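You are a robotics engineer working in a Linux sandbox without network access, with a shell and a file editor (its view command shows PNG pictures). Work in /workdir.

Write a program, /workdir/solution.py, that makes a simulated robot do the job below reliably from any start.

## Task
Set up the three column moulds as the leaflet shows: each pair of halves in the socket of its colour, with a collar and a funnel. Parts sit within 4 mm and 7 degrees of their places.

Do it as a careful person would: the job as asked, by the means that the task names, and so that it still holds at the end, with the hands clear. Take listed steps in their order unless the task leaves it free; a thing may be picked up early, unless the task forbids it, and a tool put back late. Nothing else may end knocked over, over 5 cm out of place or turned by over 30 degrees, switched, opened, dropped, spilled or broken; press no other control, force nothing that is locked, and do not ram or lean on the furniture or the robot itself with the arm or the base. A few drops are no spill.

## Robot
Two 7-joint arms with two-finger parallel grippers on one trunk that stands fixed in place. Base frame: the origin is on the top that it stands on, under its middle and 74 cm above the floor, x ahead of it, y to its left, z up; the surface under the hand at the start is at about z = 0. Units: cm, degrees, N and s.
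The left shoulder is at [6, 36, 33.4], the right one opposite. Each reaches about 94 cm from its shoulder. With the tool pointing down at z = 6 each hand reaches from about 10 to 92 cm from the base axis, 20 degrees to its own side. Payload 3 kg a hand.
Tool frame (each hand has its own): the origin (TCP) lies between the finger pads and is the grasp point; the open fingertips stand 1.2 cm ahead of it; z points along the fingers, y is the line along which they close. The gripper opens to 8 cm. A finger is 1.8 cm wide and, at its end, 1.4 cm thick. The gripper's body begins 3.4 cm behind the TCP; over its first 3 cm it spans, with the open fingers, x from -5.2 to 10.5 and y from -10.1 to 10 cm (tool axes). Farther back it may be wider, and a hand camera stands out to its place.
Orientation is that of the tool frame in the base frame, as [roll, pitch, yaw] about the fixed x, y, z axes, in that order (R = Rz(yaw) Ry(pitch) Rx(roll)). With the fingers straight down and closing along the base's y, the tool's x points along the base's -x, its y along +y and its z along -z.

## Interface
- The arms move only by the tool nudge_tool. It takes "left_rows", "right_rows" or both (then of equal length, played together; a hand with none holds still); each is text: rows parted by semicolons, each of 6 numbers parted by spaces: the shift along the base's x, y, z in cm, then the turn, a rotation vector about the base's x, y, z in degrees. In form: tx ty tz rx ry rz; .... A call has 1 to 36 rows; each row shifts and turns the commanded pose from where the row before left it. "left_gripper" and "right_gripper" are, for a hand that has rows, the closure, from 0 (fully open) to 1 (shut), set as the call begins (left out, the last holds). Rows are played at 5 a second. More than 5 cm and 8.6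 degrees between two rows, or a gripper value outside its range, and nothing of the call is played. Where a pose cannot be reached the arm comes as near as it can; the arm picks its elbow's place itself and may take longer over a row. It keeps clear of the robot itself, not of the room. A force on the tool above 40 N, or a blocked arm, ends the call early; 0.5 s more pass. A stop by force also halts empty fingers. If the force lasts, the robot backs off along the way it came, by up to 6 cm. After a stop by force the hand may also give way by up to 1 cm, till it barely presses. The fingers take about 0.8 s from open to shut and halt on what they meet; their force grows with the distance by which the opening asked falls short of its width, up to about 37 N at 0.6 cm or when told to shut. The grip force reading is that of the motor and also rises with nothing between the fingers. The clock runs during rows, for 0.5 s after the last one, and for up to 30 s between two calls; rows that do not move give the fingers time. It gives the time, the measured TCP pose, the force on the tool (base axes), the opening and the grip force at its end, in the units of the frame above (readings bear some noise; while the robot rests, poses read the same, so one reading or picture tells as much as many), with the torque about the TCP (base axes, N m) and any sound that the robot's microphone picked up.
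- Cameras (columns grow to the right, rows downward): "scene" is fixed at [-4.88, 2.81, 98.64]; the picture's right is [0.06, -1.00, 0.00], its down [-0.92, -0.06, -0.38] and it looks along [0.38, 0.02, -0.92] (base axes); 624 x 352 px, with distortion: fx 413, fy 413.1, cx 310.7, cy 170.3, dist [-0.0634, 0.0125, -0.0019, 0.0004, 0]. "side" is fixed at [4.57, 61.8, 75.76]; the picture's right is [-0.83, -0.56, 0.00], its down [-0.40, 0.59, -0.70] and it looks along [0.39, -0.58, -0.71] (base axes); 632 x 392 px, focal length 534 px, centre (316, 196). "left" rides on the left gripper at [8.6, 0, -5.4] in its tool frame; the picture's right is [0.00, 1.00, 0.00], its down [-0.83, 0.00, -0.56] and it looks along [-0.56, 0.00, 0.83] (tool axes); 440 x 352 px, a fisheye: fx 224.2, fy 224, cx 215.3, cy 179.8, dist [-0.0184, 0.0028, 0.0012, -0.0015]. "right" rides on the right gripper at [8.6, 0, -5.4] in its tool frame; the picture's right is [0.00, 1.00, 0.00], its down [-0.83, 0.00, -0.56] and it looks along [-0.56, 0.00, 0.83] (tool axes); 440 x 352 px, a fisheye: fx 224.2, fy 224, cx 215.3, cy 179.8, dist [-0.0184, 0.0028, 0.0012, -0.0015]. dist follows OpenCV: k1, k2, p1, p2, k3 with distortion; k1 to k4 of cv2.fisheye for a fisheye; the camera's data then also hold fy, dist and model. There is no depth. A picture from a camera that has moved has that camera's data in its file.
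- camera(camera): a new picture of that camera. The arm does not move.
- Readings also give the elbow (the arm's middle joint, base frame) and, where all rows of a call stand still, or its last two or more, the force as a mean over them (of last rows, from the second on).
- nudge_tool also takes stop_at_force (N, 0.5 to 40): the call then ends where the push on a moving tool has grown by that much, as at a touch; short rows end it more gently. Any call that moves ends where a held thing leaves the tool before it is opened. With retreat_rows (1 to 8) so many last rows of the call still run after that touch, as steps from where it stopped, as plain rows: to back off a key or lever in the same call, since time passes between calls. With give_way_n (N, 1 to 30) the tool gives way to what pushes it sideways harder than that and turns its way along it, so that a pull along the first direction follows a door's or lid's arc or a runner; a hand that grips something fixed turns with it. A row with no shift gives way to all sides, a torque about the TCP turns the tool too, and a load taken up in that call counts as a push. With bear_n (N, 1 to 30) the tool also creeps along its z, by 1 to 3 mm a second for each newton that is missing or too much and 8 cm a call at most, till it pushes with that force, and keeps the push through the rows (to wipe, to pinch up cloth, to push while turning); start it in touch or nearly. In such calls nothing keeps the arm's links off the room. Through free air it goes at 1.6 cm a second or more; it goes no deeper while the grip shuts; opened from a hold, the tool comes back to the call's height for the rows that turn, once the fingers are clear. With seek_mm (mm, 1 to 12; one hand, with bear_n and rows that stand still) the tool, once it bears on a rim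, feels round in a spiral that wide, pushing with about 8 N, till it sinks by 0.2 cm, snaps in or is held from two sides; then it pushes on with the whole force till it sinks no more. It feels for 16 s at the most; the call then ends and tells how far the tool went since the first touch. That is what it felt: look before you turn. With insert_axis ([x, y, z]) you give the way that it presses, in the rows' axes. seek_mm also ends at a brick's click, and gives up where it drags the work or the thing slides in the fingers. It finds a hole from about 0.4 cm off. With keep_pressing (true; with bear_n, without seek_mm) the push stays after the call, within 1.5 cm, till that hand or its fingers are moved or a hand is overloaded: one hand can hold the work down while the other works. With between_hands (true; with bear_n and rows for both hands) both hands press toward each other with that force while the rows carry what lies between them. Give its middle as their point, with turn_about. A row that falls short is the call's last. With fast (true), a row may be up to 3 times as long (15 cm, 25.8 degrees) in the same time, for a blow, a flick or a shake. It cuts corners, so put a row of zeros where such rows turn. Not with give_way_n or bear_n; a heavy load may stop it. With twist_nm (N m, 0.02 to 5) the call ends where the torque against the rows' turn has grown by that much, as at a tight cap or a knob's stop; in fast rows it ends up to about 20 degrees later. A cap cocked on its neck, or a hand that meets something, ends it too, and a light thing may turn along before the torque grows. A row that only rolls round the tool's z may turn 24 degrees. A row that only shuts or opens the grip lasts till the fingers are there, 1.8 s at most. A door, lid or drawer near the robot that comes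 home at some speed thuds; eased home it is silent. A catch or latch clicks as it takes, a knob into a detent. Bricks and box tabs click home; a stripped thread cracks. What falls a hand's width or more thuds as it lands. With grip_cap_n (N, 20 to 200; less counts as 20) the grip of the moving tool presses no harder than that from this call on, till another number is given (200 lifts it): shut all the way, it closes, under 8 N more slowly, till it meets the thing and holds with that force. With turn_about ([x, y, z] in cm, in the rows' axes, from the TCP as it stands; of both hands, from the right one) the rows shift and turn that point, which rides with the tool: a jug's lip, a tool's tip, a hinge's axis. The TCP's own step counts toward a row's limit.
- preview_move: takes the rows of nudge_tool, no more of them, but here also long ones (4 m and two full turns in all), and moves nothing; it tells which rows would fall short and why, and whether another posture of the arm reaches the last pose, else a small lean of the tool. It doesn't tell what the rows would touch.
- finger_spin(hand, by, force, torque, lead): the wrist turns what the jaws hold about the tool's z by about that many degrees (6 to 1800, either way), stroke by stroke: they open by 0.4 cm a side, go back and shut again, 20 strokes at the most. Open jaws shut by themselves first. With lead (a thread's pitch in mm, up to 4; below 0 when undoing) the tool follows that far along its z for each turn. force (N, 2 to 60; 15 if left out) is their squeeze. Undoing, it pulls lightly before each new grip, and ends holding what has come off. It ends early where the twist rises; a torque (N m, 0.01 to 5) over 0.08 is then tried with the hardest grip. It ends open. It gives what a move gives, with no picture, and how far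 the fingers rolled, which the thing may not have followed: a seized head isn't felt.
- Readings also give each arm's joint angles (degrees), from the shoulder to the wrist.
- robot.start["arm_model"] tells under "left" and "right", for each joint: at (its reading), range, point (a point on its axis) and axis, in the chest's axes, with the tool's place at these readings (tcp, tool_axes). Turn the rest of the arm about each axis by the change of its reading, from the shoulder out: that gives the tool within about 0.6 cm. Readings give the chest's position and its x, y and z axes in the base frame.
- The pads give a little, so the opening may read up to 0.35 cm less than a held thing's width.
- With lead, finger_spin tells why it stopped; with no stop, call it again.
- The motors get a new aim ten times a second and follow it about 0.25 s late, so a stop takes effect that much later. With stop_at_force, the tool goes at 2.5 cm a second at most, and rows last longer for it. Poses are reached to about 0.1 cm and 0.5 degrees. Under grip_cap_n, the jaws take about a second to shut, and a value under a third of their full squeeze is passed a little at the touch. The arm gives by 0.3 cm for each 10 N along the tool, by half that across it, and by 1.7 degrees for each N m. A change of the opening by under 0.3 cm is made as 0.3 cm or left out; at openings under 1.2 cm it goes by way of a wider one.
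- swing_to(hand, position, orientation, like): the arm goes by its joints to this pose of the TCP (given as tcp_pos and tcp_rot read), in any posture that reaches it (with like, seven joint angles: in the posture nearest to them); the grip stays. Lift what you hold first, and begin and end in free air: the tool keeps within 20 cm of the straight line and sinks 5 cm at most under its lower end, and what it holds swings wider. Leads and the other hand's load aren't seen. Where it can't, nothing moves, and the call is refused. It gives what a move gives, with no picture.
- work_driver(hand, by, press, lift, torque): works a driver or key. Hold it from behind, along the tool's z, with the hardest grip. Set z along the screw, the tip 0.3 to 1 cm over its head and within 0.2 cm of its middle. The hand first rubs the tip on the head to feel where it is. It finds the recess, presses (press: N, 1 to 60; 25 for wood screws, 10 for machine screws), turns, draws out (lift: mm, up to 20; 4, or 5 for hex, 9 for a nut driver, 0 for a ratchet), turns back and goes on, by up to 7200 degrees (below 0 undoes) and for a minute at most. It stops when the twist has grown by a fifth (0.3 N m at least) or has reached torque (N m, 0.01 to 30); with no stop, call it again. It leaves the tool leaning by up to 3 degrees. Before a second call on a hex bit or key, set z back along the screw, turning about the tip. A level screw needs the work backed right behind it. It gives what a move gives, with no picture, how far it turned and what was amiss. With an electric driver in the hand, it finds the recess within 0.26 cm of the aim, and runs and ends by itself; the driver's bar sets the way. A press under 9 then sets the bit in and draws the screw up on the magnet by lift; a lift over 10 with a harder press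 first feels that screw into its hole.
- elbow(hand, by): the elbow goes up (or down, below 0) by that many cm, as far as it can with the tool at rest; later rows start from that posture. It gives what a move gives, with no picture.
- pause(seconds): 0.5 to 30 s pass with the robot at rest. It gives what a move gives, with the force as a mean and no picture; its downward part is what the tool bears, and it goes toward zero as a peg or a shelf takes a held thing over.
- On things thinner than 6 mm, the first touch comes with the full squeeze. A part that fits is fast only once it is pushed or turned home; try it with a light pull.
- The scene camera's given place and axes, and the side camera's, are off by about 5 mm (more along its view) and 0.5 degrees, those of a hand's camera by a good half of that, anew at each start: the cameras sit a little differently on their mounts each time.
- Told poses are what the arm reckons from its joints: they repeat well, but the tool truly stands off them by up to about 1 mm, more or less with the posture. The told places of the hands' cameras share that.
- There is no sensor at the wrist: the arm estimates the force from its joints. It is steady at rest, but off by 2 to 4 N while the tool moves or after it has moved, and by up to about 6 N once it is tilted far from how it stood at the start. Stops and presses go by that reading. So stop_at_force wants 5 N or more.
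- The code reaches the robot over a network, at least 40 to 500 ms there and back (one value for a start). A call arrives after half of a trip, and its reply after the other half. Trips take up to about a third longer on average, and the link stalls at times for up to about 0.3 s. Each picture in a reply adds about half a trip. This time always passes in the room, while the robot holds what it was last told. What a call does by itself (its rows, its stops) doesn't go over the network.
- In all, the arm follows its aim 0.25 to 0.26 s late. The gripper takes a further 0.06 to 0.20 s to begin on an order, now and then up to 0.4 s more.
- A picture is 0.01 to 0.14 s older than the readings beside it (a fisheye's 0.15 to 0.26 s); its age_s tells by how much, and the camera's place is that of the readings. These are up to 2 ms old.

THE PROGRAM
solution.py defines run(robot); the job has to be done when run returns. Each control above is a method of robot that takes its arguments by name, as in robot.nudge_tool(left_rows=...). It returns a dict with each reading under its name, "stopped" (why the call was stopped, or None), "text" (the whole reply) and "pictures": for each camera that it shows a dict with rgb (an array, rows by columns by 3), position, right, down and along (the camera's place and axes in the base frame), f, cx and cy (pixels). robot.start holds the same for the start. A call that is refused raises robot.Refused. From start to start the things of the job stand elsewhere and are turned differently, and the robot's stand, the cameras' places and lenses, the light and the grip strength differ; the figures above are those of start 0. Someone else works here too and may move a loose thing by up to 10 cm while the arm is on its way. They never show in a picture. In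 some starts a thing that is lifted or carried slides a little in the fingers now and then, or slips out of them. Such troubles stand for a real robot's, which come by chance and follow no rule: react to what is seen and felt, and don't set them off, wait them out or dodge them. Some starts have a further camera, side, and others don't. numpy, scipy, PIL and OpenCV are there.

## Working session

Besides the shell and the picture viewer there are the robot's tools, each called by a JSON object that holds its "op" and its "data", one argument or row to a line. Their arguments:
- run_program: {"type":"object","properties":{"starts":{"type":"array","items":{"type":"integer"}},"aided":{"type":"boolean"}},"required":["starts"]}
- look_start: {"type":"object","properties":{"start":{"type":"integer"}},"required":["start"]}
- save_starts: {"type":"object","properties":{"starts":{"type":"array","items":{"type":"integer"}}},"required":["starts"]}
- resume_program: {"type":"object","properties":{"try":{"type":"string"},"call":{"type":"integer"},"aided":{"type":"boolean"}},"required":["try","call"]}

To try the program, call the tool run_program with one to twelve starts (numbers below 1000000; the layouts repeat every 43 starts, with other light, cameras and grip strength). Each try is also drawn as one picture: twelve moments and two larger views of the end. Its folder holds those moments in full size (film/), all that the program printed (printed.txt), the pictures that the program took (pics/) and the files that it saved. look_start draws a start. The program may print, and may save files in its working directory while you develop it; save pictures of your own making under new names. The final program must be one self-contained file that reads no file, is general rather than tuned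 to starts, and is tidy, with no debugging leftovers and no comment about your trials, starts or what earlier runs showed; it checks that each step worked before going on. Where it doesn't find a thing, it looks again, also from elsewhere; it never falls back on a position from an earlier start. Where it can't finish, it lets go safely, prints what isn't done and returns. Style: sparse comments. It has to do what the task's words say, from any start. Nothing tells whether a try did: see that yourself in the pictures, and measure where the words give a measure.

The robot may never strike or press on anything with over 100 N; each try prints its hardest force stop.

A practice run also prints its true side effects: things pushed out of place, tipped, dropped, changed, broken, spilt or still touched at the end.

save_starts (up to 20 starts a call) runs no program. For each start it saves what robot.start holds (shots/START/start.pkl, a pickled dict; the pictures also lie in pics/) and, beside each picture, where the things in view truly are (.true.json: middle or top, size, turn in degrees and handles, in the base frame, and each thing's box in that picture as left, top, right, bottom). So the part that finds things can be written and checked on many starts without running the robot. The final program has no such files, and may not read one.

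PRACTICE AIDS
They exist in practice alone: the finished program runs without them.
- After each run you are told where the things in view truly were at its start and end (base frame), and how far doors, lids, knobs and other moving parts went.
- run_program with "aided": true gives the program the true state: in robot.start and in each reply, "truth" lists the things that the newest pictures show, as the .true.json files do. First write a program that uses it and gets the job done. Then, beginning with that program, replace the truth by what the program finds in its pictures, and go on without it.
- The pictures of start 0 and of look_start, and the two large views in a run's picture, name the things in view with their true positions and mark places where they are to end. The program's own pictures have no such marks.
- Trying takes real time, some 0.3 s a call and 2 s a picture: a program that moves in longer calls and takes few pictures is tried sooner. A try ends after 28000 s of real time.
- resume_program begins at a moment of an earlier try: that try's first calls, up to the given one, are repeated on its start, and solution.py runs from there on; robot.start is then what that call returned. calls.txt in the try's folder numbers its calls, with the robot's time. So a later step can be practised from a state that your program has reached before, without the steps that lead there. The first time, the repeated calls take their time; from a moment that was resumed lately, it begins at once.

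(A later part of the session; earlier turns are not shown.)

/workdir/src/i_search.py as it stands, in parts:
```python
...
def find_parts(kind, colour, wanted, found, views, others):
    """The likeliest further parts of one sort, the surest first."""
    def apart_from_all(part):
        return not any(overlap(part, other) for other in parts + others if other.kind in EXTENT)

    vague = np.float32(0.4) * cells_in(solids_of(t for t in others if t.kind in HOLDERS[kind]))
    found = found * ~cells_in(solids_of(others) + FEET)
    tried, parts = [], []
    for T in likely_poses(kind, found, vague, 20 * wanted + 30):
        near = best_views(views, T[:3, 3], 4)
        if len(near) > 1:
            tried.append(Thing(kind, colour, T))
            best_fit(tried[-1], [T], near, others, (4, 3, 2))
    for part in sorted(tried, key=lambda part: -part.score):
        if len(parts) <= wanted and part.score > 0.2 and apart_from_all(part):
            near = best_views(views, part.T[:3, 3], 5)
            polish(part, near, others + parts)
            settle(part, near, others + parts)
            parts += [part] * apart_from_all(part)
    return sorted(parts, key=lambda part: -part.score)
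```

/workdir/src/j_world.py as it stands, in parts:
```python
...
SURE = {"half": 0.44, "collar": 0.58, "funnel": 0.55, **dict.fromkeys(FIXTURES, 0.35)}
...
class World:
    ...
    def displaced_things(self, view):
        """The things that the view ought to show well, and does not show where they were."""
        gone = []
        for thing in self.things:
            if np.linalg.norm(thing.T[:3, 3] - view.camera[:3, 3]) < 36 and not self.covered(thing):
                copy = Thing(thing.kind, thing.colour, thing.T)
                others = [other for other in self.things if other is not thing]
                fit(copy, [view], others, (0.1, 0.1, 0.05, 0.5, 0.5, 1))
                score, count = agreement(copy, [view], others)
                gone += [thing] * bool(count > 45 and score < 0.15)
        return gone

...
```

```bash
        """Drops the fixtures, or else the parts, that the views do not bear out."""
        for thing in [t for t in self.things[::-1] if (t.kind in FIXTURES) == fixtures]:
            near = best_views(views, thing.T[:3, 3], 5, 48)
            if len(near) > 1 and not self.covered(thing) and agreement(thing, near, self.things)[1] > 60:
                if not self.follow(thing, near):
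                    self.things.remove(thing)

    def find_fixtures(self, views):
        stand = self.one("stand")
        self.review(views, True)
        kinds = [kind for kind in FIXTURES if not self.one(kind)]
        found = evidence(views, COLOURS + ("white", "wood")) if kinds else None
        for kind in kinds:
            fixture = find_fixture(kind, found, views, self.things)
            self.things += [fixture] * (fixture.score > SURE[kind])
        if stand and self.one("stand") and "stand" in kinds:
            self.shift_seated(stand.T)

    def update(self, views):
        """Checks what is known against the views, and searches them for what is missing."""
        self.find_fixtures(views)
        self.review(views, False)
        self.hints = []
        sorts = {sort: count for sort, count in self.missing().items() if sort[0] in EXTENT}
        materials = [colour or {"collar": "dark"}.get(kind, kind) for kind, colour in sorts]
        found = evidence(views, materials) if sorts else None
        for ((kind, colour), count), material in zip(sorts.items(), materials):
            for part in find_parts(kind, colour, count, found[material], views, self.things)[:count]:
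                if part.score > SURE[kind]:
                    self.judge(part)
                    self.things.append(part)
                else:
                    self.hints.append(part.T[:2, 3])

    def free_spots(self, near):
        """Places on the bare table with room round them, the handiest first."""
        spots = grid(np.arange(16, 45, 2), np.arange(-46, 47, 2), 0)
        room = point_gap(spots, solids_of(self.things) + FEET)
        cost = np.linalg.norm(spots - near * (1, 1, 0), axis=1) / 12 + np.maximum(11 - room, 0) / 1.5
        cost += np.linalg.norm(spots - (30, 0, 0), axis=1) / 12
        patch, chosen = grid(np.arange(-4, 5), np.arange(-4, 5), 0), []
        for spot in spots[[i for i in np.argsort(cost) if room[i] > 4]]:
            if len(chosen) < 6 and all(np.linalg.norm(spot - other) > 7 for other in chosen):
                views = best_views(self.overview, spot, 5)
                if any(sample(v.likeness["table"], v.project(spot + patch)).mean() > 0.93 for v in views):
                    chosen.append(spot)
        return chosen
E
cat > src/k_plan.py <<'E'

# ---------------------------------------------------------------- planning

RISE = (0, 0.7, 1.5, 3, 5, 8, 12)
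# seat: the column that the part goes to, or None where it is only set aside.
Goal = namedtuple("Goal", "cost T seat")
Pick = namedtuple("Pick", "hand part grasp")
# The ways in which a part can be set on the table, with their costs.
RESTS = {"half": [(0, pose((0, 0, 5.5))), (8, pose((0, 0, 0.9), (90, 0, 0))), (8, pose((0, 0, 0.9), (-90, 0, 0)))],
         "collar": [(0, pose((0, 0, 0.8))), (0, pose((0, 0, 0.8), (180, 0, 0)))],
         "funnel": [(0, pose((0, 0, 2.25)))]
                   + [(cost, pose((0, 0, z), (lean, 0, 0)) @ spin("z", a))
                      for cost, z, lean in ((3, 1.85, 64), (6, 2.4, 88)) for a in range(0, 360, 30)]}


def tilt_cost(tool):
    lean = np.degrees(np.arccos(np.clip(-tool[..., 2, 2], -1, 1)))
    return np.where(lean < 56, (lean / 20) ** 2, np.inf)


def clearance_cost(tool, grasp, solids):
    """How tight it is for the hand to come straight down to this pose, and to shut and open there."""
    fingers = finger_boxes(grasp.opening) + finger_boxes(grasp.width - 0.3)[::3]
    lifts = pose(np.outer(RISE, (0, 0, 1))) @ tool
    gaps = []
    for boxes, least in ((fingers, 0.08), (HAND_BODY, 0.45)):
        gaps.append(box_gap([b for T in lifts for b in placed(T, boxes)], solids) - least)
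        if gaps[-1] < 0:
            return np.inf
    return 5 * max(0.4 - gaps[0], 0) + 3 * max(1.2 - gaps[1], 0)


def cheapest(candidates):
    """Yields (cost, item) from the cheapest on. A candidate is (cost, item, further costs worked out on demand)."""
    queue = [(cost, index, item, more) for index, (cost, item, more) in enumerate(candidates) if np.isfinite(cost)]
    heapq.heapify(queue)
    while queue:
        cost, index, item, more = heapq.heappop(queue)
        extra = next(more, None)
        if extra is None:
            yield cost, item
        elif np.isfinite(extra):
            heapq.heappush(queue, (cost + extra, index, item, more))


class Planner:
    """Chooses the hand, the part, the grasp and the goal of one carry. shunned: (hand, tool pose) of failed tries."""

    def __init__(self, world, body, shunned):
        self.world, self.shunned, self.known = world, shunned, {}
        self.joints = {hand: body.joints(hand) for hand in HANDS}
        self.spaces = {hand: world.work_space(hand) for hand in HANDS}

    def remembered(self, function, *arguments):
        key = (function.__name__,) + tuple(np.round(a, 2).tobytes() if isinstance(a, np.ndarray) else id(a)
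                                           for a in arguments)
        if key not in self.known:
            self.known[key] = function(*arguments)
        return self.known[key]

    def room(self, part, grasp, T):
        tool = T @ grasp.tool
        if box_gap(placed(tool, HAND_BODY), placed(T, SOLIDS[part.kind])) < 0.4:
            return np.inf
        return clearance_cost(tool, grasp, self.world.solids(part))

    def reach(self, hand, tool, top):
        failures = sum(h == hand and np.dot(apart(T, tool), (1, 0.1)) < 2 for h, T in self.shunned)
        return self.spaces[hand].entry([top, tool], self.joints[hand])[0] + 4 * failures - 1.5

    def costs_at(self, pick, T):
        hand, part, grasp = pick
        yield self.remembered(self.room, part, grasp, T)
        yield self.remembered(self.reach, hand, T @ grasp.tool, self.world.hover(T @ grasp.tool, part, T))

    def goal_for(self, pick, goals):
        """(cost, goal) of the best of the goals for this grasp, or None."""
        goals = [goal for goal in goals if pick.grasp.fits or not goal.seat]
        poses = np.array([goal.T for goal in goals]).reshape(-1, 4, 4)
        costs = tilt_cost(poses @ pick.grasp.tool) + apart(pick.part.T, poses)[1] / 180 if goals else ()
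        return next(cheapest((goal.cost + cost, goal, self.costs_at(pick, goal.T))
                             for goal, cost in zip(goals, costs)), None)

    def pick_for(self, parts, goals):
        """The best way to take one of the parts so that it can go to one of the goals, or None."""
        if not goals:
            return None
        poses, picks, plans = np.array([goal.T for goal in goals]), [], []
        for part in parts:
            for grasp in GRASPS[part.kind]:
                cost = grasp.cost + tilt_cost(part.T @ grasp.tool)
                if (grasp.fits or not goals[0].seat) and np.isfinite(tilt_cost(poses @ grasp.tool)).any():
                    for pick in (Pick(hand, part, grasp) for hand in HANDS):
                        parked = travel(self.joints[pick.hand], PARK) < 10
                        picks.append((cost + 1.5 * parked, pick, self.costs_at(pick, part.T)))
        for cost, pick in itertools.islice(cheapest(picks), 80):
            if len(plans) > 11 or any(total < cost + 0.5 for total, _ in plans):
                break
            best = self.goal_for(pick, goals)
            plans += [(cost + best[0], pick)] if best else []
        return min(plans, key=lambda plan: plan[0])[1] if plans else None

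    def seat_goals(self, kind, colour):
        taken = [part.T for part in self.world.seated(kind, colour)]
        return [Goal(0, T, colour) for T in seats(kind, colour, self.world.one("stand"))
                if all(apart(T, other)[0] > 0.9 for other in taken)]

    def rest_goals(self, part, rests):
        others, goals = solids_of(t for t in self.world.things if t is not part), []
        for rank, spot in enumerate(self.world.free_spots(part.T[:3, 3])):
            for turned in pose(spot, np.outer(np.arange(0, 360, 30), (0, 0, 1))):
                for cost, T in rests:
                    if point_gap(apply(turned @ T, CORNERS * EXTENT[part.kind]), others).min() > 2:
                        goals.append(Goal(cost + rank / 2, turned @ T, None))
        return goals
E
cat > src/l_job.py <<'E'

# ---------------------------------------------------------------- the job

MIDDLE, FAR_SIDE = (32, 0), {"left": (30, -28), "right": (30, 30)}
# How far a part travels from the rim of its seat till it is home.
DEPTH = {"half": 2.2, "collar": 1.8, "funnel": 1.25}
IN_HAND = (0.5, 0.06, 0.5, 0.6, 8, 0.6)
PROBE_OFFSETS = ((0, 0), (0, 0), (0, 0.12), (0, -0.12), (0.12, 0), (-0.12, 0))
ROUNDS_PER_STEP = 24


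def other_hand(hand):
    return HANDS[hand == "left"]


class Job:
    def __init__(self, robot):
        self.body, self.world, self.eyes = Body(robot), World(), {}
        self.hand, self.retreat = "left", None
        self.load = self.origin = None
        self.shunned, self.doubted, self.jams = [], [], 0

    # ---- getting about

    def swing(self, hand, q):
        self.hand, self.retreat = hand, None
        for arm, goal in ((other_hand(hand), PARK), (hand, q)):
            if travel(self.body.joints(arm), goal) > (0.5 if arm == hand else 10):
                space = Space(arm, self.body.joints(other_hand(arm)), self.world.tall(), self.world.top())
                carried = self.load and self.load.hand == arm
                self.body.swing(arm, goal, space, self.load_corners() if carried else ())

    def load_corners(self):
        return apply(np.linalg.inv(self.load.grasp.tool), CORNERS * EXTENT[self.load.part.kind])

    def go_over(self, pick, T):
        """Brings the hand above the pose from which it takes or sets down a part at T."""
        tool = T @ pick.grasp.tool
        top = self.world.hover(tool, pick.part, T)
        q = self.world.work_space(pick.hand).entry([top, tool], self.body.joints(pick.hand))[1]
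        self.shunned.append((pick.hand, tool))
        if q is None:
            raise Setback(f"the {pick.part} is out of reach")
        self.swing(pick.hand, q)
        self.retreat = top

    def rise(self):
        if self.retreat is not None:
            retreat, self.retreat = self.retreat, None
            tool = self.body.tool(self.hand)
            height = max(retreat[2, 3] - tool[2, 3], 0)
            self.body.move(self.hand, raised(tool, height))

    # ---- looking

    def look(self):
        picture, tool = self.body.picture(self.hand), self.body.tool(self.hand)
        eye = self.eyes.setdefault(self.hand, Eye(picture, tool))
        if self.load:
            self.load.part.T = tool @ np.linalg.inv(self.load.grasp.tool)
        return View(picture, eye, tool, self.body.opening(self.hand))

    def scan(self, hand, point, height, yaws=(60, 180, 300)):
        """Views of a place from several sides."""
        space, todo, views = Space(hand, PARK, self.world.tall(), self.world.top()), [], []
        height = max(height, self.world.top() + 5 + 10 * bool(self.load))
        for yaw in yaws:
            for turn in (0, 20, -20, 40, -40):
                T = pose((*point, height), (0, 0, yaw + turn)) @ DOWN @ pose((3, 0, 0))
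                cost, q = space.entry([T], self.body.joints(hand))
                if cost < 12 and space.gaps(q[None], ())[0, 1] > 2:
                    todo.append(T)
                    break
        while todo:
            choices = [space.entry([T], self.body.joints(hand))[1] for T in todo]
            nearest = int(np.argmin(travel(self.body.joints(hand), np.array(choices))))
            del todo[nearest]
            self.swing(hand, choices[nearest])
            if not self.load and self.body.opening(hand) < 7.5:
                self.body.grip(hand, 8)
            views.append(self.look())
            if self.load:
                self.check_grip()
                views[-1].cover(self.load.part)
        return views

    def calibrate(self, hand, views):
        """Finds how the hand's camera really sits, from views of the stand from far and near."""
        stand = self.world.one("stand")
        yaw = np.degrees(np.arctan2(stand.T[1, 0], stand.T[0, 0]))
        close = self.scan(hand, stand.T[:2, 3], 17, (yaw + 90, yaw - 90))
        chosen = close + best_views(views, stand.T[:3, 3], 4)
        fit(stand, chosen, self.world.things, UPRIGHT, (8, 6, 4, 3, 2, 1.5, 1.5), eye=self.eyes[hand])
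        if agreement(stand, chosen, self.world.things)[0] < SURE["stand"]:
            raise Setback("the stand is not where it was seen")
        self.eyes[hand].calibrated = True
        return close

    def first_look(self):
        for hand in HANDS:
            tool = self.body.tool(hand)
            if hand not in self.eyes:
                self.body.play(hand, self.body.rows(hand, [raised(tool, max(42 - tool[2, 3], 0))], 2.5))
        everything = []
        for hand in HANDS:
            views = []
            for count, point in enumerate((MIDDLE, FAR_SIDE[hand], (20, 14), (20, -14), FAR_SIDE[other_hand(hand)])):
                views += self.scan(hand, point, 32)
                if count:
                    self.world.find_fixtures(views)
                    if self.world.one("stand") and self.world.one("leaflet"):
                        break
            else:
                raise Setback("the stand or the leaflet is not to be seen")
            everything += views + self.calibrate(hand, views)
        self.world.overview = everything
        self.world.update(everything)
        self.survey(None, everything)

    def stations(self, point):
        if point is not None:
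            yield (np.clip(point[0], 20, 40), np.clip(point[1], -42, 42)), 30
        for place in (MIDDLE, *FAR_SIDE.values(), (20, 18), (20, -18), (38, 40), (38, -40)):
            for hint in self.world.hints[:2]:
                yield hint, 20
            yield place, 32

    def survey(self, point, views=()):
        """Looks over the place, if one is given, and then elsewhere till every thing is accounted for."""
        views, visited = list(views), []
        for place, height in self.stations(point):
            if views and not self.world.missing():
                return
            if all(np.linalg.norm(np.r_[place, height] - done) > 4 for done in visited):
                visited.append(np.r_[place, height])
                fresh = self.scan(self.hand, place, height)
                if len(fresh) < 2 and not self.load:
                    fresh += self.scan(other_hand(self.hand), place, height)
                views += fresh
                if fresh:
                    self.world.update(views)

    def check_surroundings(self, view):
        gone = [thing for thing in self.world.displaced_things(view) if thing not in self.doubted]
        self.doubted += gone
        if gone:
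            raise Setback(f"the {gone[0]} is not where it was")

    # ---- picking up

    def holds(self, pick):
        return abs(self.body.opening(pick.hand) - pick.grasp.width) < min(0.75, 0.6 * pick.grasp.width)

    def check_grip(self):
        if not self.holds(self.load):
            raise Setback(f"the {self.load.part} has left the fingers")

    def clear_of(self, part, tool):
        """The tool pose, raised till the fingertips are a little above the part."""
        return raised(tool, height_range(part.solids())[1] - height_range(placed(tool, finger_boxes(6)))[0] + 1)

    def pick_up(self, pick):
        hand, part, grasp = pick
        planned, views = part.T, []
        self.go_over(pick, planned)
        self.body.grip(hand, grasp.opening)
        for near in (False, True):
            if near:
                low = self.clear_of(part, part.T @ grasp.tool)
                self.body.move(hand, raised(low, self.retreat[2, 3] - low[2, 3]), low)
            views.append(self.look())
            self.check_surroundings(views[-1])
            if not self.world.follow(part, views) or agreement(part, views[-1:], self.world.things)[0] < 0.2:
                raise Setback(f"the {part} is not where it was")
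            tight = np.isinf(clearance_cost(part.T @ grasp.tool, grasp, self.world.solids(part)))
            if part.seat or tight or np.dot(apart(planned, part.T), (1, 0.1)) > 3:
                return self.rise()
        tool = part.T @ grasp.tool
        self.body.move(hand, self.clear_of(part, tool))
        self.body.feel(hand, tool, step=0.4, force=8)
        if not self.body.arrived(hand, tool, 0.35):
            raise Setback(f"the fingers did not get round the {part}")
        self.body.grip(hand, 0)
        if not self.holds(pick):
            self.body.grip(hand, grasp.opening)
            raise Setback(f"the fingers did not shut on the {part}")
        self.shunned.pop()
        self.world.things.remove(part)
        self.load, self.origin, self.world.held, self.jams = pick, part.T, part, 0
        self.body.move(hand, raised(self.body.tool(hand), 2.5), step=1)
        self.rise()

    # ---- putting down

    def look_at_load(self):
        """A view, from which the held part's pose in the fingers is measured anew."""
        view = self.look()
        self.check_grip()
        part, axes = self.load.part, view.tool[:3, :3]
        slides = [pose((0, 0, -down)) @ view.tool @ spin("y", swung) @ np.linalg.inv(self.load.grasp.tool)
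                  for down in (0, 0.4, 0.8, 1.3, 2, -0.4) for swung in (0, 9, -9)]
        best_fit(part, slides, [view], [], (8, 6, 4, 3, 2, 1.5), IN_HAND, axes)
        if part.score < 0.3:
            self.jams += 1
            raise Setback(f"the {part} cannot be made out in the fingers")
        self.load = self.load._replace(grasp=self.load.grasp._replace(tool=np.linalg.solve(part.T, view.tool)))
        view.cover(part)
        return view

    def aim(self, goal, views):
        """The poses in which the held part enters its seat and ends in it, by the latest views."""
        world, part, stand = self.world, self.load.part, self.world.one("stand")
        halves = world.seated("half", goal.seat)
        if not all(world.follow(thing, views) for thing in [stand] + halves) or not all(h.seat for h in halves):
            raise Setback(f"the {goal.seat} socket is not as it was")
        T = min(seats(part.kind, goal.seat, stand), key=lambda T: np.dot(apart(T, goal.T), (1, 0.1)))
        if part.kind != "half":
            necks = [apply(half.T, np.array([[0, -0.9, 4.6]]))[0] for half in halves]
            twist = np.mean([np.arcsin(np.cross(stand.T[:3, 0], h.T[:3, 0])[2] * np.sign(stand.T[:3, 0] @ h.T[:3, 0]))
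                             for h in halves])
            T = displaced(T, (np.mean(necks, 0) - T[:3, 3]) * (1, 1, 0), (0, 0, np.degrees(twist)))
            return T, T
        entry = T @ pose((0, 0.08, 0))
        if not halves:
            return entry, entry
        x, y, _ = np.linalg.solve(T, halves[0].T)[:3, 3]
        return entry, T @ pose((np.clip(x, -0.15, 0.15), np.clip(y + 1.78, -0.2, 0.08), 0))

    def seat_load(self, goal):
        hand, part, _ = self.load
        depth, stand = DEPTH[part.kind], self.world.one("stand")
        views = [self.look_at_load()]
        self.check_surroundings(views[0])
        entry, _ = self.aim(goal, views)
        beside = pose(entry[:3, 1] * 0.5 * bool(part.kind == "half" and self.world.seated("half", goal.seat)))
        low = beside @ raised(entry, depth + 2.5) @ self.load.grasp.tool
        self.body.move(hand, raised(low, max(self.body.tool(hand)[2, 3] - low[2, 3], 0)), step=1.5)
        self.body.feel(hand, low, step=0.5, force=10)
        for offset in PROBE_OFFSETS:
            for height in (depth + 0.6, None):
                views = views[:1] + [self.look_at_load()]
                entry, end = (pose(stand.T[:3, :2] @ offset) @ T @ self.load.grasp.tool for T in self.aim(goal, views))
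                if height:
                    self.body.feel(hand, raised(entry, height), step=0.4, force=8)
            self.body.feel(hand, raised(entry, depth + 0.4), raised(entry, 0.9), raised(end, 0.5), raised(end, -0.6))
            self.check_grip()
            if self.body.tool(hand)[2, 3] < end[2, 3] + 0.35:
                return
            self.body.move(hand, raised(entry, depth + 1.2), step=0.6)
        self.jams += 2
        raise Setback(f"the {part} does not go into its place")

    def lower_load(self, goal):
        self.check_surroundings(self.look_at_load())
        tool = goal.T @ self.load.grasp.tool
        self.body.move(self.hand, raised(tool, self.body.tool(self.hand)[2, 3] - tool[2, 3]), raised(tool, 2))
        self.body.feel(self.hand, raised(tool, -0.8))
        self.check_grip()
        if self.body.tool(self.hand)[2, 3] > tool[2, 3] + 0.8:
            raise Setback(f"there is something under the {self.load.part}")

    def release(self):
        hand, part, grasp = self.load
        part.T = self.body.tool(hand) @ np.linalg.inv(grasp.tool)
        self.body.grip(hand, grasp.opening)
        self.world.things.append(part)
        self.load = self.world.held = None
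        self.body.move(hand, self.clear_of(part, self.body.tool(hand)), step=1)

    def put_down(self, goal):
        part = self.load.part
        self.go_over(self.load, goal.T)
        (self.seat_load if goal.seat else self.lower_load)(goal)
        self.shunned.pop()
        self.release()
        views = [self.look()]
        self.rise()
        views.append(self.look())
        if goal.seat:
            self.world.follow(self.world.one("stand"), views)
        if not self.world.follow(part, views) or part.seat != goal.seat:
            raise Setback(f"the {part} did not stay where it was put")

    # ---- deciding

    def in_the_way(self, colour):
        column = box(2.5, 2.1, (SOCKET_FLOOR, 18), self.world.one("stand").T @ pose((SOCKET_X[colour], 0, 0)))
        return [part for part in self.world.loose() if box_gap(part.solids(), [column]) < -0.1]

    def choose_pick(self, kind, colour):
        world, planner = self.world, Planner(self.world, self.body, self.shunned)
        parts = [part for part in world.loose() if part.kind == kind and part.colour in (None, colour)]
        blocking = self.in_the_way(colour)
        if not parts or not world.one("stand"):
            raise Setback(f"no {kind} is to be seen for the {colour} column")
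        if len(blocking) < 2 and all(part in parts for part in blocking):
            pick = planner.pick_for(blocking or parts, planner.seat_goals(kind, colour))
            if pick:
                return pick
        neighbours = sorted(world.loose(), key=lambda other: min(apart(other.T, part.T)[0] for part in parts))
        for part in blocking + neighbours[:len(parts) + 3]:
            pick = planner.pick_for([part], planner.rest_goals(part, RESTS[part.kind]))
            if pick:
                return pick
        raise Setback(f"there is no way to take a {kind} for the {colour} column")

    def choose_goal(self, step):
        """The held part's seat if it can go there, or else a place on the table."""
        part, planner = self.load.part, Planner(self.world, self.body, self.shunned)
        best = None
        if step and self.jams < 2 and part.kind == step[0] and part.colour in (None, step[1]):
            if self.world.one("stand") and not self.in_the_way(step[1]):
                best = planner.goal_for(self.load, planner.seat_goals(*step))
        as_it_is = raised(part.T, -height_range(part.solids())[0])
        as_it_is[:2, 3] = 0
        best = best or planner.goal_for(self.load, planner.rest_goals(part, RESTS[part.kind] + [(25, as_it_is)]))
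        if not best:
            raise Setback(f"there is nowhere to put the {part}")
        return best[1]

    def recover(self):
        point = self.body.tool(self.hand)[:2, 3]
        if self.load and not self.holds(self.load):
            self.load.part.T = self.origin
            self.world.things.append(self.load.part)
            self.load = self.world.held = None
        self.rise()
        if self.world.overview:
            self.survey(point)

    def inspect(self):
        stand = self.world.one("stand")
        self.world.update(self.scan(self.hand, stand.T[:2, 3], 24))

    def work(self):
        rounds, troubled, inspected = Counter(), False, False
        while self.world.undone() or not inspected:
            step = (self.world.undone() + [None])[0]
            rounds[step] += 1
            if rounds[step] > ROUNDS_PER_STEP:
                return
            try:
                if troubled:
                    self.recover()
                elif not self.world.overview:
                    self.first_look()
                elif self.load:
                    self.look_at_load()
                    self.put_down(self.choose_goal(step))
                elif step:
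                    self.pick_up(self.choose_pick(*step))
                else:
                    self.inspect()
                troubled, inspected = False, not (step or troubled)
            except Setback as setback:
                print(f"Setback: {setback}")
                troubled = True

    def let_go(self):
        """Sets down what is still held: on a free place if that works, else on what lies under it."""
        try:
            self.rise()
            if self.load and self.holds(self.load):
                self.put_down(self.choose_goal(None))
        except Setback as setback:
            print(f"Setback: {setback}")
            if self.load and self.holds(self.load):
                self.retreat = self.body.tool(self.hand)
                self.body.feel(self.hand, raised(self.retreat, -self.retreat[2, 3]), step=0.4)
                self.release()

    def finish(self):
        try:
            self.let_go()
            self.rise()
            self.swing(self.hand, PARK)
        except Setback as setback:
            print(f"Setback: {setback}")
        for kind, colour in self.world.undone():
            print(f"Not done: the {colour} column's {'halves' if kind == 'half' else kind}")
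        if not self.world.undone():
            print("All three moulds are set up.")


def run(robot):
    job = Job(robot)
    try:
        job.work()
    finally:
        job.finish()
E
python - <<'E'
s=open('/workdir/src/g_view.py').read()
s=s.replace('''    def project(self, points):''','''    def cover(self, part):
        """Counts a held part as a piece of the gripper."""
        self.gripper = np.concatenate([self.gripper, apply(part.T, MESHES[part.kind, part.colour].quads)])

    def project(self, points):''')
s=s.replace("self.T, self.calibrated = np.linalg.solve(tool, told), False","self.T = np.linalg.solve(tool, told)")
open('/workdir/src/g_view.py','w').write(s)
s=open('/workdir/src/l_job.py').read()
s=s.replace("        self.eyes[hand].calibrated = True\n","")
open('/workdir/src/l_job.py','w').write(s)
s=open('/workdir/src/j_world.py').read()
s=s.replace('''    def in_view(self):
        return self.things + [self.held] * bool(self.held)

''','').replace("self.in_view()","self.things")
open('/workdir/src/j_world.py','w').write(s)
s=open('/workdir/src/i_search.py').read()
s=s.replace('''    best = max(tried, key=lambda thing: thing.score + sign_score(thing, views))
    return best if best.score > 0.3 else None''','''    return max(tried, key=lambda thing: thing.score + sign_score(thing, views))''').replace("with the views, or None.","with the views.")
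s=s.replace('''def best_views(views, point, count=4):
    shown = [view for view in views if view.shows(view.project(point), 14) and not view.hidden(point[None], [])[0]]
    return sorted(shown, key=lambda view: np.linalg.norm(view.camera[:3, 3] - point))[:count]''','''def best_views(views, point, count, within=np.inf):
    def distance(view):
        return np.linalg.norm(view.camera[:3, 3] - point)

    shown = [view for view in views if view.shows(view.project(point), 14) and not view.hidden(point[None], [])[0]]
    return sorted((view for view in shown if distance(view) < within), key=distance)[:count]''')
open('/workdir/src/i_search.py','w').write(s)
s=open('/workdir/src/a_head.py').read()
s=s.replace('''class GiveUp(Exception):
    """The job cannot be finished."""


''','')
open('/workdir/src/a_head.py','w').write(s)
E
cat > dev/log.py <<'E'


# ================= DEV ONLY
import time, pickle, builtins, traceback
np.set_printoptions(suppress=True, precision=2, linewidth=200)
LOG = open('log.txt', 'w'); SHOTS = []; TRUTH = [None]; T0 = time.time()
NAMES={'column stand':'stand','shell holder':'rack','funnel holder':'tray','column mould leaflet':'leaflet','column collar':'collar','pouring funnel':'funnel'}
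def log(*a): builtins.print(*a, file=LOG, flush=True)
def print(*a): log('!!', *a); builtins.print(*(str(x)[:110] for x in a))
def yaw_of(T): return np.degrees(np.arctan2(T[1,0],T[0,0]))
def err(p):
    c=[t for t in TRUTH[0] or [] if ('half' if 'half' in t['name'] else NAMES.get(t['name']))==p.kind and (not p.colour or p.colour in t['name'])]
    if not c: return ''
    t=min(c,key=lambda t:np.linalg.norm(t['centre']-p.T[:3,3]));dy=(yaw_of(p.T)-t['yaw']+180)%360-180
    if p.kind in('collar','rack','tray'): dy=(dy+90)%180-90
    if p.kind=='funnel': dy=0
    d=p.T[:3,3]-t['centre']
    if p.kind not in EXTENT: d[2]=0
    return f"ERR {d} y{dy:.1f} true tilt {t['tilt']}"
def desc(p): return f"{p} {p.T[:3,3]} yaw {yaw_of(p.T):.1f} tilt {np.degrees(np.arccos(p.T[2,2].clip(-1,1))):.1f} s{p.score:.2f} {p.seat or ''}"
def wrap(cls, name, after):
    f = getattr(cls, name)
    def g(self, *a, **k):
        t=time.time(); r = f(self, *a, **k); after(self, r, time.time()-t, *a); return r
    setattr(cls, name, g)
def picture(self, hand):
    self.state = self.robot.pause(seconds=0.5)
    r = self.robot.camera(camera=hand); TRUTH[0] = r.get('truth'); pic = dict(r['pictures'][hand])
    import sys
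    tag = sys._getframe(2).f_code.co_name + '<' + sys._getframe(3).f_code.co_name
    SHOTS.append(dict(tag=tag, hand=hand, pic=pic, state={k:v for k,v in self.state.items() if k not in('pictures','truth','text')}, truth=r.get('truth')))
    log(f"  shot {len(SHOTS)-1} {tag} t{self.state['time_s']} {hand} {self.state[hand+'_tcp_pos']} gap {self.opening(hand)}")
    return pic
Body.picture = picture
def st(b,h): return f"{b.state[h+'_tcp_pos']} F{b.state[h+'_ft_force']} gap {b.opening(h)} margin {joint_margin(b.joints(h)):.0f} {(b.state['stopped'] or '')[:60]}"
wrap(Body,'feel',lambda s,r,t,h,*T: log('  feel',st(s,h),'left',difference(s.tool(h),T[-1])[0]))
wrap(Body,'grip',lambda s,r,t,h,o: log('  grip',o,st(s,h),s.state[h+'_grasp_force']))
_move=Body.move
def move(s,h,*T,**k):
    try: _move(s,h,*T,**k)
    except Setback: log('  MOVE FAILED',st(s,h),difference(s.tool(h),T[-1]),s.joints(h),s.state['text'][:300]); raise
Body.move=move
_hop=Body.hop
def hop(s,h,q):
    _hop(s,h,q)
    if travel(s.joints(h),q)>6: log('  HOP OFF',s.joints(h),q)
Body.hop=hop
wrap(World,'follow',lambda s,r,t,p,v: log('    follow',len(v),'' if r else 'FAILED',desc(p),err(p)))
wrap(World,'update',lambda s,r,t,v: log(f'UPDATE {len(v)} views {t:.0f}s missing',dict(s.missing()),'hints',s.hints,''.join('\n      '+desc(p) for p in s.things)))
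wrap(Job,'look_at_load',lambda s,r,t: log('    held',desc(s.load.part),'grasp',s.load.grasp.tool[:3,3],err(s.load.part)))
wrap(Job,'choose_pick',lambda s,r,t,*a: log('PICK',a,r.hand,desc(r.part),'w',r.grasp.width,'at',r.grasp.tool[:3,3],'lean',lean_of(r.grasp.tool).round(),lean_of(r.part.T@r.grasp.tool).round(),f'{t:.1f}s'))
wrap(Job,'choose_goal',lambda s,r,t,*a: log('GOAL',r.seat,r.T[:3,3],'tilt',lean_of(r.T).round(),'lean',lean_of(r.T@s.load.grasp.tool).round(),f'{t:.1f}s'))
wrap(Job,'aim',lambda s,r,t,g,v: log('    aim',[np.linalg.solve(s.world.one('stand').T,T)[:3,3] for T in r]))
_run=run
def run(robot):
    swing_to=robot.swing_to
    try: _run(robot)
    except Exception: log(traceback.format_exc()); builtins.print('CRASH')
    finally:
        log('END real',round(time.time()-T0)); pickle.dump(SHOTS,open('shots.pkl','wb'))
E
cat > dev/build.sh <<'E'
cd /workdir; cat src/*.py > solution.py; [ "$1" = final ] || cat dev/log.py $1 >> solution.py; python -m py_compile solution.py && wc -l solution.py
E
sh dev/build.sh; python -m pyflakes solution.py 2>&1 | head
```

```text
1764 solution.py
python3.13: No module named pyflakes
```

{"op": "run_program", "data": {
  "starts": [0],
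  "aided": true
}}

```text
start 0: the program ran to its end; ended at 60 s after 32 calls; force stops 0; side effects: none; picture: runs/011_start0/film.png
truly, at the start (base frame, cm): column stand middle [25.8, 4.0, 1.7], turned 180.0 degrees; green column half middle [26.9, 31.1, 6.3], turned -90.0 degrees; green column half middle [32.5, 23.9, 6.3], turned -90.0 degrees; column collar middle [26.9, -19.9, 2.4], turned -90.0 degrees; pouring funnel middle [26.9, -27.3, 2.6], turned 90.0 degrees; yellow column half middle [26.9, 23.9, 6.3], turned 90.0 degrees; yellow column half middle [38.1, 31.1, 6.3], turned -90.0 degrees; column collar middle [33.5, -19.9, 2.4], turned -90.0 degrees; pouring funnel middle [33.5, -27.3, 2.6], turned 90.0 degrees; purple column half middle [32.5, 31.1, 6.3], turned 90.0 degrees; purple column half middle [38.1, 23.9, 6.3], turned 90.0 degrees; column collar middle [40.1, -19.9, 2.4], turned -90.0 degrees; pouring funnel middle [40.1, -27.3, 2.6], turned 90.0 degrees; column mould leaflet middle [56.4, 4.5, 13.3], turned -92.0 degrees; funnel holder middle [33.5, -23.5, 0.8], turned -90.0 degrees; shell holder middle [32.5, 27.5, 1.4], turned -90.0 degrees
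truly, at the end (base frame, cm): column stand middle [25.8, 4.0, 1.7], turned 180.0 degrees; green column half middle [26.9, 31.1, 6.3], turned -90.0 degrees; green column half middle [32.5, 23.9, 6.3], turned -90.0 degrees; column collar middle [26.9, -19.9, 2.4], turned -90.0 degrees; pouring funnel middle [26.9, -27.3, 2.6], turned 90.0 degrees; yellow column half middle [26.9, 23.9, 6.3], turned 90.0 degrees; yellow column half middle [38.1, 31.1, 6.3], turned -90.0 degrees; column collar middle [33.5, -19.9, 2.4], turned -90.0 degrees; pouring funnel middle [33.5, -27.3, 2.6], turned 90.0 degrees; purple column half middle [32.5, 31.1, 6.3], turned 90.0 degrees; purple column half middle [38.1, 23.9, 6.3], turned 90.0 degrees; column collar middle [40.1, -19.9, 2.4], turned -90.0 degrees; pouring funnel middle [40.1, -27.3, 2.6], turned 90.0 degrees
Not done: the green column's halves
Not done: the yellow column's halves
Not done: the purple column's halves
Not done: the green column's collar
Not done: the yellow column's collar
Not done: the purple column's collar
Not done: the green column's funnel
Not done: the yellow column's funnel
Not done: the purple column's funnel
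CRASH
```

```bash
cd /workdir && wc -l src/*.py | tail -1; tail -25 runs/011_start0/log.txt
```

```text
 1704 total
!! Not done: the green column's collar
!! Not done: the yellow column's collar
!! Not done: the purple column's collar
!! Not done: the green column's funnel
!! Not done: the yellow column's funnel
!! Not done: the purple column's funnel
Traceback (most recent call last):
  File "solution.py", line 1761, in run
    try: _run(robot)
         ~~~~^^^^^^^
  File "solution.py", line 1702, in run
    job.work()
    ~~~~~~~~^^
  File "solution.py", line 1660, in work
    self.first_look()
    ~~~~~~~~~~~~~~~^^
  File "solution.py", line 1424, in first_look
    self.world.find_fixtures(views)
    ~~~~~~~~~~~~~~~~~~~~~~~~^^^^^^^
  File "solution.py", line 1168, in find_fixtures
    self.things += [fixture] * (fixture.score > SURE[kind])
                   ~~~~~~~~~~^~~~~~~~~~~~~~~~~~~~~~~~~~~~~~
TypeError: can't multiply sequence by non-int of type 'numpy.bool'

END real 46
```

```bash
cd /workdir && python - <<'E'
s=open('src/j_world.py').read()
s=s.replace("            self.things += [fixture] * (fixture.score > SURE[kind])\n","            if fixture.score > SURE[kind]:\n                self.things.append(fixture)\n")
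s=s.replace("                gone += [thing] * bool(count > 45 and score < 0.15)\n","                if count > 45 and score < 0.15:\n                    gone.append(thing)\n")
open('src/j_world.py','w').write(s)
s=open('src/i_search.py').read()
s=s.replace("            parts += [part] * apart_from_all(part)\n","            if apart_from_all(part):\n                parts.append(part)\n")
open('src/i_search.py','w').write(s)
E
sh dev/build.sh
```

```text
1767 solution.py
```

{"op": "run_program", "data": {
  "starts": [0],
  "aided": true
}}

```text
start 0: the program ran to its end; ended at 969 s after 586 calls; force stops 0; side effects: none; picture: runs/012_start0/film.png
truly, at the start (base frame, cm): column stand middle [25.8, 4.0, 1.7], turned 180.0 degrees; green column half middle [26.9, 31.1, 6.3], turned -90.0 degrees; green column half middle [32.5, 23.9, 6.3], turned -90.0 degrees; column collar middle [26.9, -19.9, 2.4], turned -90.0 degrees; pouring funnel middle [26.9, -27.3, 2.6], turned 90.0 degrees; yellow column half middle [26.9, 23.9, 6.3], turned 90.0 degrees; yellow column half middle [38.1, 31.1, 6.3], turned -90.0 degrees; column collar middle [33.5, -19.9, 2.4], turned -90.0 degrees; pouring funnel middle [33.5, -27.3, 2.6], turned 90.0 degrees; purple column half middle [32.5, 31.1, 6.3], turned 90.0 degrees; purple column half middle [38.1, 23.9, 6.3], turned 90.0 degrees; column collar middle [40.1, -19.9, 2.4], turned -90.0 degrees; pouring funnel middle [40.1, -27.3, 2.6], turned 90.0 degrees; column mould leaflet middle [56.4, 4.5, 13.3], turned -92.0 degrees; funnel holder middle [33.5, -23.5, 0.8], turned -90.0 degrees; shell holder middle [32.5, 27.5, 1.4], turned -90.0 degrees
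truly, at the end (base frame, cm): column stand middle [25.8, 4.0, 1.7], turned 180.0 degrees; green column half middle [34.3, 4.8, 6.7], turned 0.0 degrees; green column half middle [34.2, 3.0, 6.7], turned 180.0 degrees; column collar middle [34.3, 3.9, 11.2], turned 180.0 degrees; pouring funnel middle [26.9, -27.3, 2.6], turned 90.0 degrees; yellow column half middle [25.7, 4.9, 6.7], turned 0.0 degrees; yellow column half middle [25.8, 3.1, 6.7], turned 180.0 degrees; column collar middle [28.1, -8.1, 0.8], turned -61.0 degrees; pouring funnel middle [33.5, -27.3, 2.6], turned 90.0 degrees; purple column half middle [17.3, 5.0, 6.7], turned 0.0 degrees; purple column half middle [17.3, 3.2, 6.7], turned 180.0 degrees; column collar middle [40.1, -19.9, 2.4], turned -90.0 degrees; pouring funnel middle [40.1, -27.3, 2.6], turned 90.0 degrees
Setback: the yellow socket is not as it was
Setback: the yellow socket is not as it was
Setback: the yellow socket is not as it was
Setback: the yellow socket is not as it was
Setback: the yellow socket is not as it was
Setback: the yellow socket is not as it was
Setback: the yellow socket is not as it was
Setback: the green socket is not as it was
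Setback: the yellow socket is not as it was
Setback: the yellow socket is not as it was
Setback: the yellow socket is not as it was
Setback: the yellow socket is not as it was
Setback: the yellow socket is not as it was
Setback: the yellow socket is not as it was
Setback: the yellow socket is not as it was
Not done: the yellow column's halves
Not done: the yellow column's collar
Not done: the purple column's collar
Not done: the green column's funnel
Not done: the yellow column's funnel
Not done: the purple column's funnel
```

```bash
cd /workdir && wc -l src/*.py && grep -n -E "^(PICK|GOAL|!!|UPDATE|END)" runs/012_start0/log.txt | cut -c1-170 | head -50
```

```text
  134 src/a_head.py
  214 src/b_arm.py
  105 src/c_things.py
   76 src/e_body.py
  102 src/f_shapes.py
  130 src/g_view.py
   61 src/h_fit.py
  226 src/i_search.py
  155 src/j_world.py
  115 src/k_plan.py
  389 src/l_job.py
 1707 total
25:UPDATE 16 views 32s missing {} hints [] 
42:PICK ('half', 'green') right green half [32.54 23.87  6.3 ] yaw -89.9 tilt 0.0 s0.71  w 4.0 at [0.   0.2  5.05] lean 0.0 0.0 0.2s
52:GOAL green [34.28  3.04  6.69] tilt 0.0 lean 1.0 0.1s
73:PICK ('half', 'green') right green half [26.97 31.08  6.3 ] yaw -90.7 tilt 0.0 s0.56  w 4.0 at [0.   0.55 5.19] lean 10.0 10.0 0.7s
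83:GOAL green [34.29  4.84  6.7 ] tilt 0.0 lean 10.0 0.0s
108:PICK ('half', 'yellow') right yellow half [26.96 23.88  6.3 ] yaw 90.0 tilt 0.0 s0.71  w 4.4 at [0.  0.2 3.2] lean 0.0 0.0 0.2s
118:GOAL yellow [25.83  4.89  6.71] tilt 0.0 lean 0.0 0.1s
139:PICK ('half', 'yellow') right yellow half [38.18 31.06  6.3 ] yaw -90.1 tilt 0.0 s0.65  w 4.0 at [0.   0.2  5.05] lean 0.0 0.0 0.4s
149:GOAL yellow [25.8   3.13  6.71] tilt 0.0 lean 1.0 0.0s
154:!! Setback: the yellow socket is not as it was
168:UPDATE 3 views 2s missing {} hints [] 
186:GOAL yellow [25.81  3.1   6.7 ] tilt 0.0 lean 1.0 0.0s
191:!! Setback: the yellow socket is not as it was
205:UPDATE 3 views 1s missing {} hints [] 
223:GOAL yellow [25.81  3.11  6.7 ] tilt 0.0 lean 1.0 0.0s
228:!! Setback: the yellow socket is not as it was
241:UPDATE 3 views 2s missing {} hints [] 
259:GOAL yellow [25.8   3.11  6.7 ] tilt 0.0 lean 1.0 0.0s
264:!! Setback: the yellow socket is not as it was
278:UPDATE 3 views 2s missing {} hints [] 
296:GOAL yellow [25.82  3.1   6.7 ] tilt 0.0 lean 1.0 0.0s
301:!! Setback: the yellow socket is not as it was
314:UPDATE 3 views 1s missing {} hints [] 
332:GOAL yellow [25.81  3.09  6.7 ] tilt 0.0 lean 1.0 0.0s
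337:!! Setback: the yellow socket is not as it was
351:UPDATE 3 views 2s missing {} hints [] 
369:GOAL yellow [25.79  3.11  6.69] tilt 0.0 lean 1.0 0.0s
374:!! Setback: the yellow socket is not as it was
387:UPDATE 3 views 2s missing {} hints [] 
405:GOAL yellow [25.8   3.1   6.69] tilt 0.0 lean 1.0 0.0s
429:PICK ('half', 'purple') right purple half [32.57 31.07  6.3 ] yaw 89.1 tilt 0.0 s0.66  w 4.4 at [0.  0.2 3.2] lean 0.0 0.0 1.0s
439:GOAL purple [17.29  5.    6.7 ] tilt 0.0 lean 0.0 0.1s
460:PICK ('half', 'purple') right purple half [38.13 23.84  6.3 ] yaw 89.4 tilt 0.0 s0.79  w 4.0 at [0.   0.2  5.05] lean 0.0 0.0 1.0s
470:GOAL purple [17.31  3.18  6.69] tilt 0.0 lean 1.0 0.0s
494:PICK ('collar', 'green') left collar [ 26.91 -20.01   2.4 ] yaw -89.4 tilt 0.0 s0.69  w 4.3 at [0.  0.  1.1] lean 0.0 0.0 1.0s
504:GOAL green [34.35  3.88 11.18] tilt 0.0 lean 1.0 0.0s
518:!! Setback: the green socket is not as it was
532:UPDATE 3 views 1s missing {} hints [] 
550:GOAL green [34.27  3.9  11.18] tilt 0.0 lean 0.0 0.0s
577:PICK ('collar', 'yellow') left collar [ 33.43 -20.     2.4 ] yaw 89.7 tilt 0.0 s0.77  w 4.3 at [0.  0.  1.1] lean 0.0 0.0 0.3s
587:GOAL yellow [25.76  4.01 11.19] tilt 0.0 lean 1.0 0.0s
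593:!! Setback: the yellow socket is not as it was
605:UPDATE 3 views 1s missing {} hints [] 
623:GOAL yellow [25.78  3.98 11.19] tilt 0.0 lean 1.0 0.0s
629:!! Setback: the yellow socket is not as it was
641:UPDATE 3 views 1s missing {} hints [] 
659:GOAL yellow [25.76  3.98 11.19] tilt 0.0 lean 1.0 0.0s
665:!! Setback: the yellow socket is not as it was
677:UPDATE 3 views 1s missing {} hints [] 
695:GOAL yellow [25.76  3.99 11.19] tilt 0.0 lean 2.0 0.0s
```

```bash
cd /workdir && awk '/^PICK/{n++} n==2' runs/012_start0/log.txt | cut -c1-170
```

```text
PICK ('half', 'green') right green half [26.97 31.08  6.3 ] yaw -90.7 tilt 0.0 s0.56  w 4.0 at [0.   0.55 5.19] lean 10.0 10.0 0.7s
  grip 5.0 [27.47, 31.02, 25.59] F[0.0, -1.9, -0.3] gap 5.05 margin 42  0.1
  shot 24 pick_up<work t209.4 right [27.47, 31.02, 25.59] gap 5.05
    follow 1  green half [26.92 31.08  6.3 ] yaw -90.3 tilt 0.0 s0.68  ERR [ 0.02 -0.02 -0.  ] y-0.3 true tilt 0
  shot 25 pick_up<work t212.9 right [27.49, 31.09, 14.13] gap 5.05
    follow 2  green half [26.97 31.08  6.3 ] yaw -90.0 tilt 0.0 s0.69  ERR [ 0.07 -0.02 -0.  ] y-0.0 true tilt 0
  feel [27.47, 31.07, 11.43] F[-1.3, -0.3, 0.1] gap 5.05 margin 43  left [0.05 0.02 0.06]
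  grip 0 [27.47, 31.08, 11.46] F[-1.2, -0.6, 0.4] gap 3.94 margin 43  37.1
  shot 26 look_at_load<g t222.3 right [27.43, 31.02, 25.54] gap 3.94
    held green half [26.95 31.04 20.37] yaw -90.1 tilt 0.1 s0.75  grasp [0.02 0.49 5.17] ERR [ 0.05 -0.06 -0.03] y-0.1 true tilt 0
GOAL green [34.29  4.84  6.7 ] tilt 0.0 lean 10.0 0.0s
  HOP OFF [ 48.9   1.7   8.4 126.8  -6.6  60.1 -28.3] [ 53.96   1.84   3.41 126.64  -6.65  60.23 -28.39]
  shot 27 look_at_load<g t228.6 right [34.27, 5.34, 25.58] gap 3.94
    held green half [34.25  4.87 20.4 ] yaw -0.8 tilt 0.1 s0.79  grasp [0.01 0.46 5.18] ERR [ 0.05 -0.03  0.  ] y-0.8 true tilt 0
    follow 1  stand [25.84  3.95  0.  ] yaw 179.5 tilt 0.0 s0.91  ERR [ 0.04 -0.05  0.  ] y0.5 true tilt 0
    follow 1  green half [34.28  3.    6.7 ] yaw 179.5 tilt 0.0 s0.80 green ERR [ 0.08 -0.1  -0.  ] y0.5 true tilt 0
    aim [array([-8.5 , -0.98,  6.7 ]), array([-8.45, -0.91,  6.7 ])]
  feel [34.45, 5.82, 16.57] F[-1.3, -0.6, 0.3] gap 3.94 margin 44  left [-0.08 -0.01  0.01]
  shot 28 look_at_load<g t235.7 right [34.44, 5.83, 16.59] gap 3.94
    held green half [34.42  5.42 11.44] yaw -0.4 tilt 0.9 s0.56  grasp [0.02 0.49 5.15] ERR [0.02 0.12 0.04] y-0.4 true tilt 0
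    follow 2  stand [25.83  3.98  0.  ] yaw 179.5 tilt 0.0 s0.90  ERR [ 0.03 -0.02  0.  ] y0.5 true tilt 0
    follow 2  green half [34.28  3.05  6.7 ] yaw 179.0 tilt 0.0 s0.73 green ERR [ 0.08 -0.05 -0.  ] y0.0 true tilt 0
    aim [array([-8.5 , -0.98,  6.7 ]), array([-8.46, -0.93,  6.7 ])]
  feel [34.33, 5.4, 14.67] F[-0.4, 0.7, 0.5] gap 3.94 margin 44  left [ 0.03 -0.02 -0.02]
  shot 29 look_at_load<g t239.4 right [34.33, 5.38, 14.66] gap 3.94
    held green half [34.31  4.96  9.52] yaw -0.9 tilt 1.1 s0.45  grasp [0.02 0.52 5.14] ERR [0.01 0.16 0.02] y-0.9 true tilt 1
    follow 2  stand [25.81  3.99  0.01] yaw 179.4 tilt 0.0 s0.85  ERR [ 0.01 -0.01  0.  ] y0.4 true tilt 0
    follow 2  green half [34.26  3.01  6.7 ] yaw 179.2 tilt 0.0 s0.69 green ERR [0.06 0.11 0.  ] y0.2 true tilt 2
    aim [array([-8.5 , -0.98,  6.7 ]), array([-8.46, -0.88,  6.7 ])]
  feel [34.3, 5.35, 11.82] F[-1.4, -0.1, 2.0] gap 3.94 margin 44 stopped in row 24 (right hand): the force on the tool change left [-0.   -0.04 -0.58]
  grip 5.0 [34.31, 5.26, 11.82] F[-0.4, -0.6, 1.5] gap 5.05 margin 44  0.0
  shot 30 put_down<work t249.6 right [34.31, 5.3, 14.61] gap 5.05
  shot 31 put_down<work t252.9 right [34.25, 5.26, 25.54] gap 5.05
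    follow 2  stand [25.82  3.99  0.01] yaw 179.4 tilt 0.0 s0.89  ERR [ 0.02 -0.01  0.  ] y0.4 true tilt 0
    follow 2  green half [34.3   4.78  6.7 ] yaw -0.4 tilt 0.0 s0.63 green ERR [-0.   -0.02  0.  ] y-0.4 true tilt 0
```

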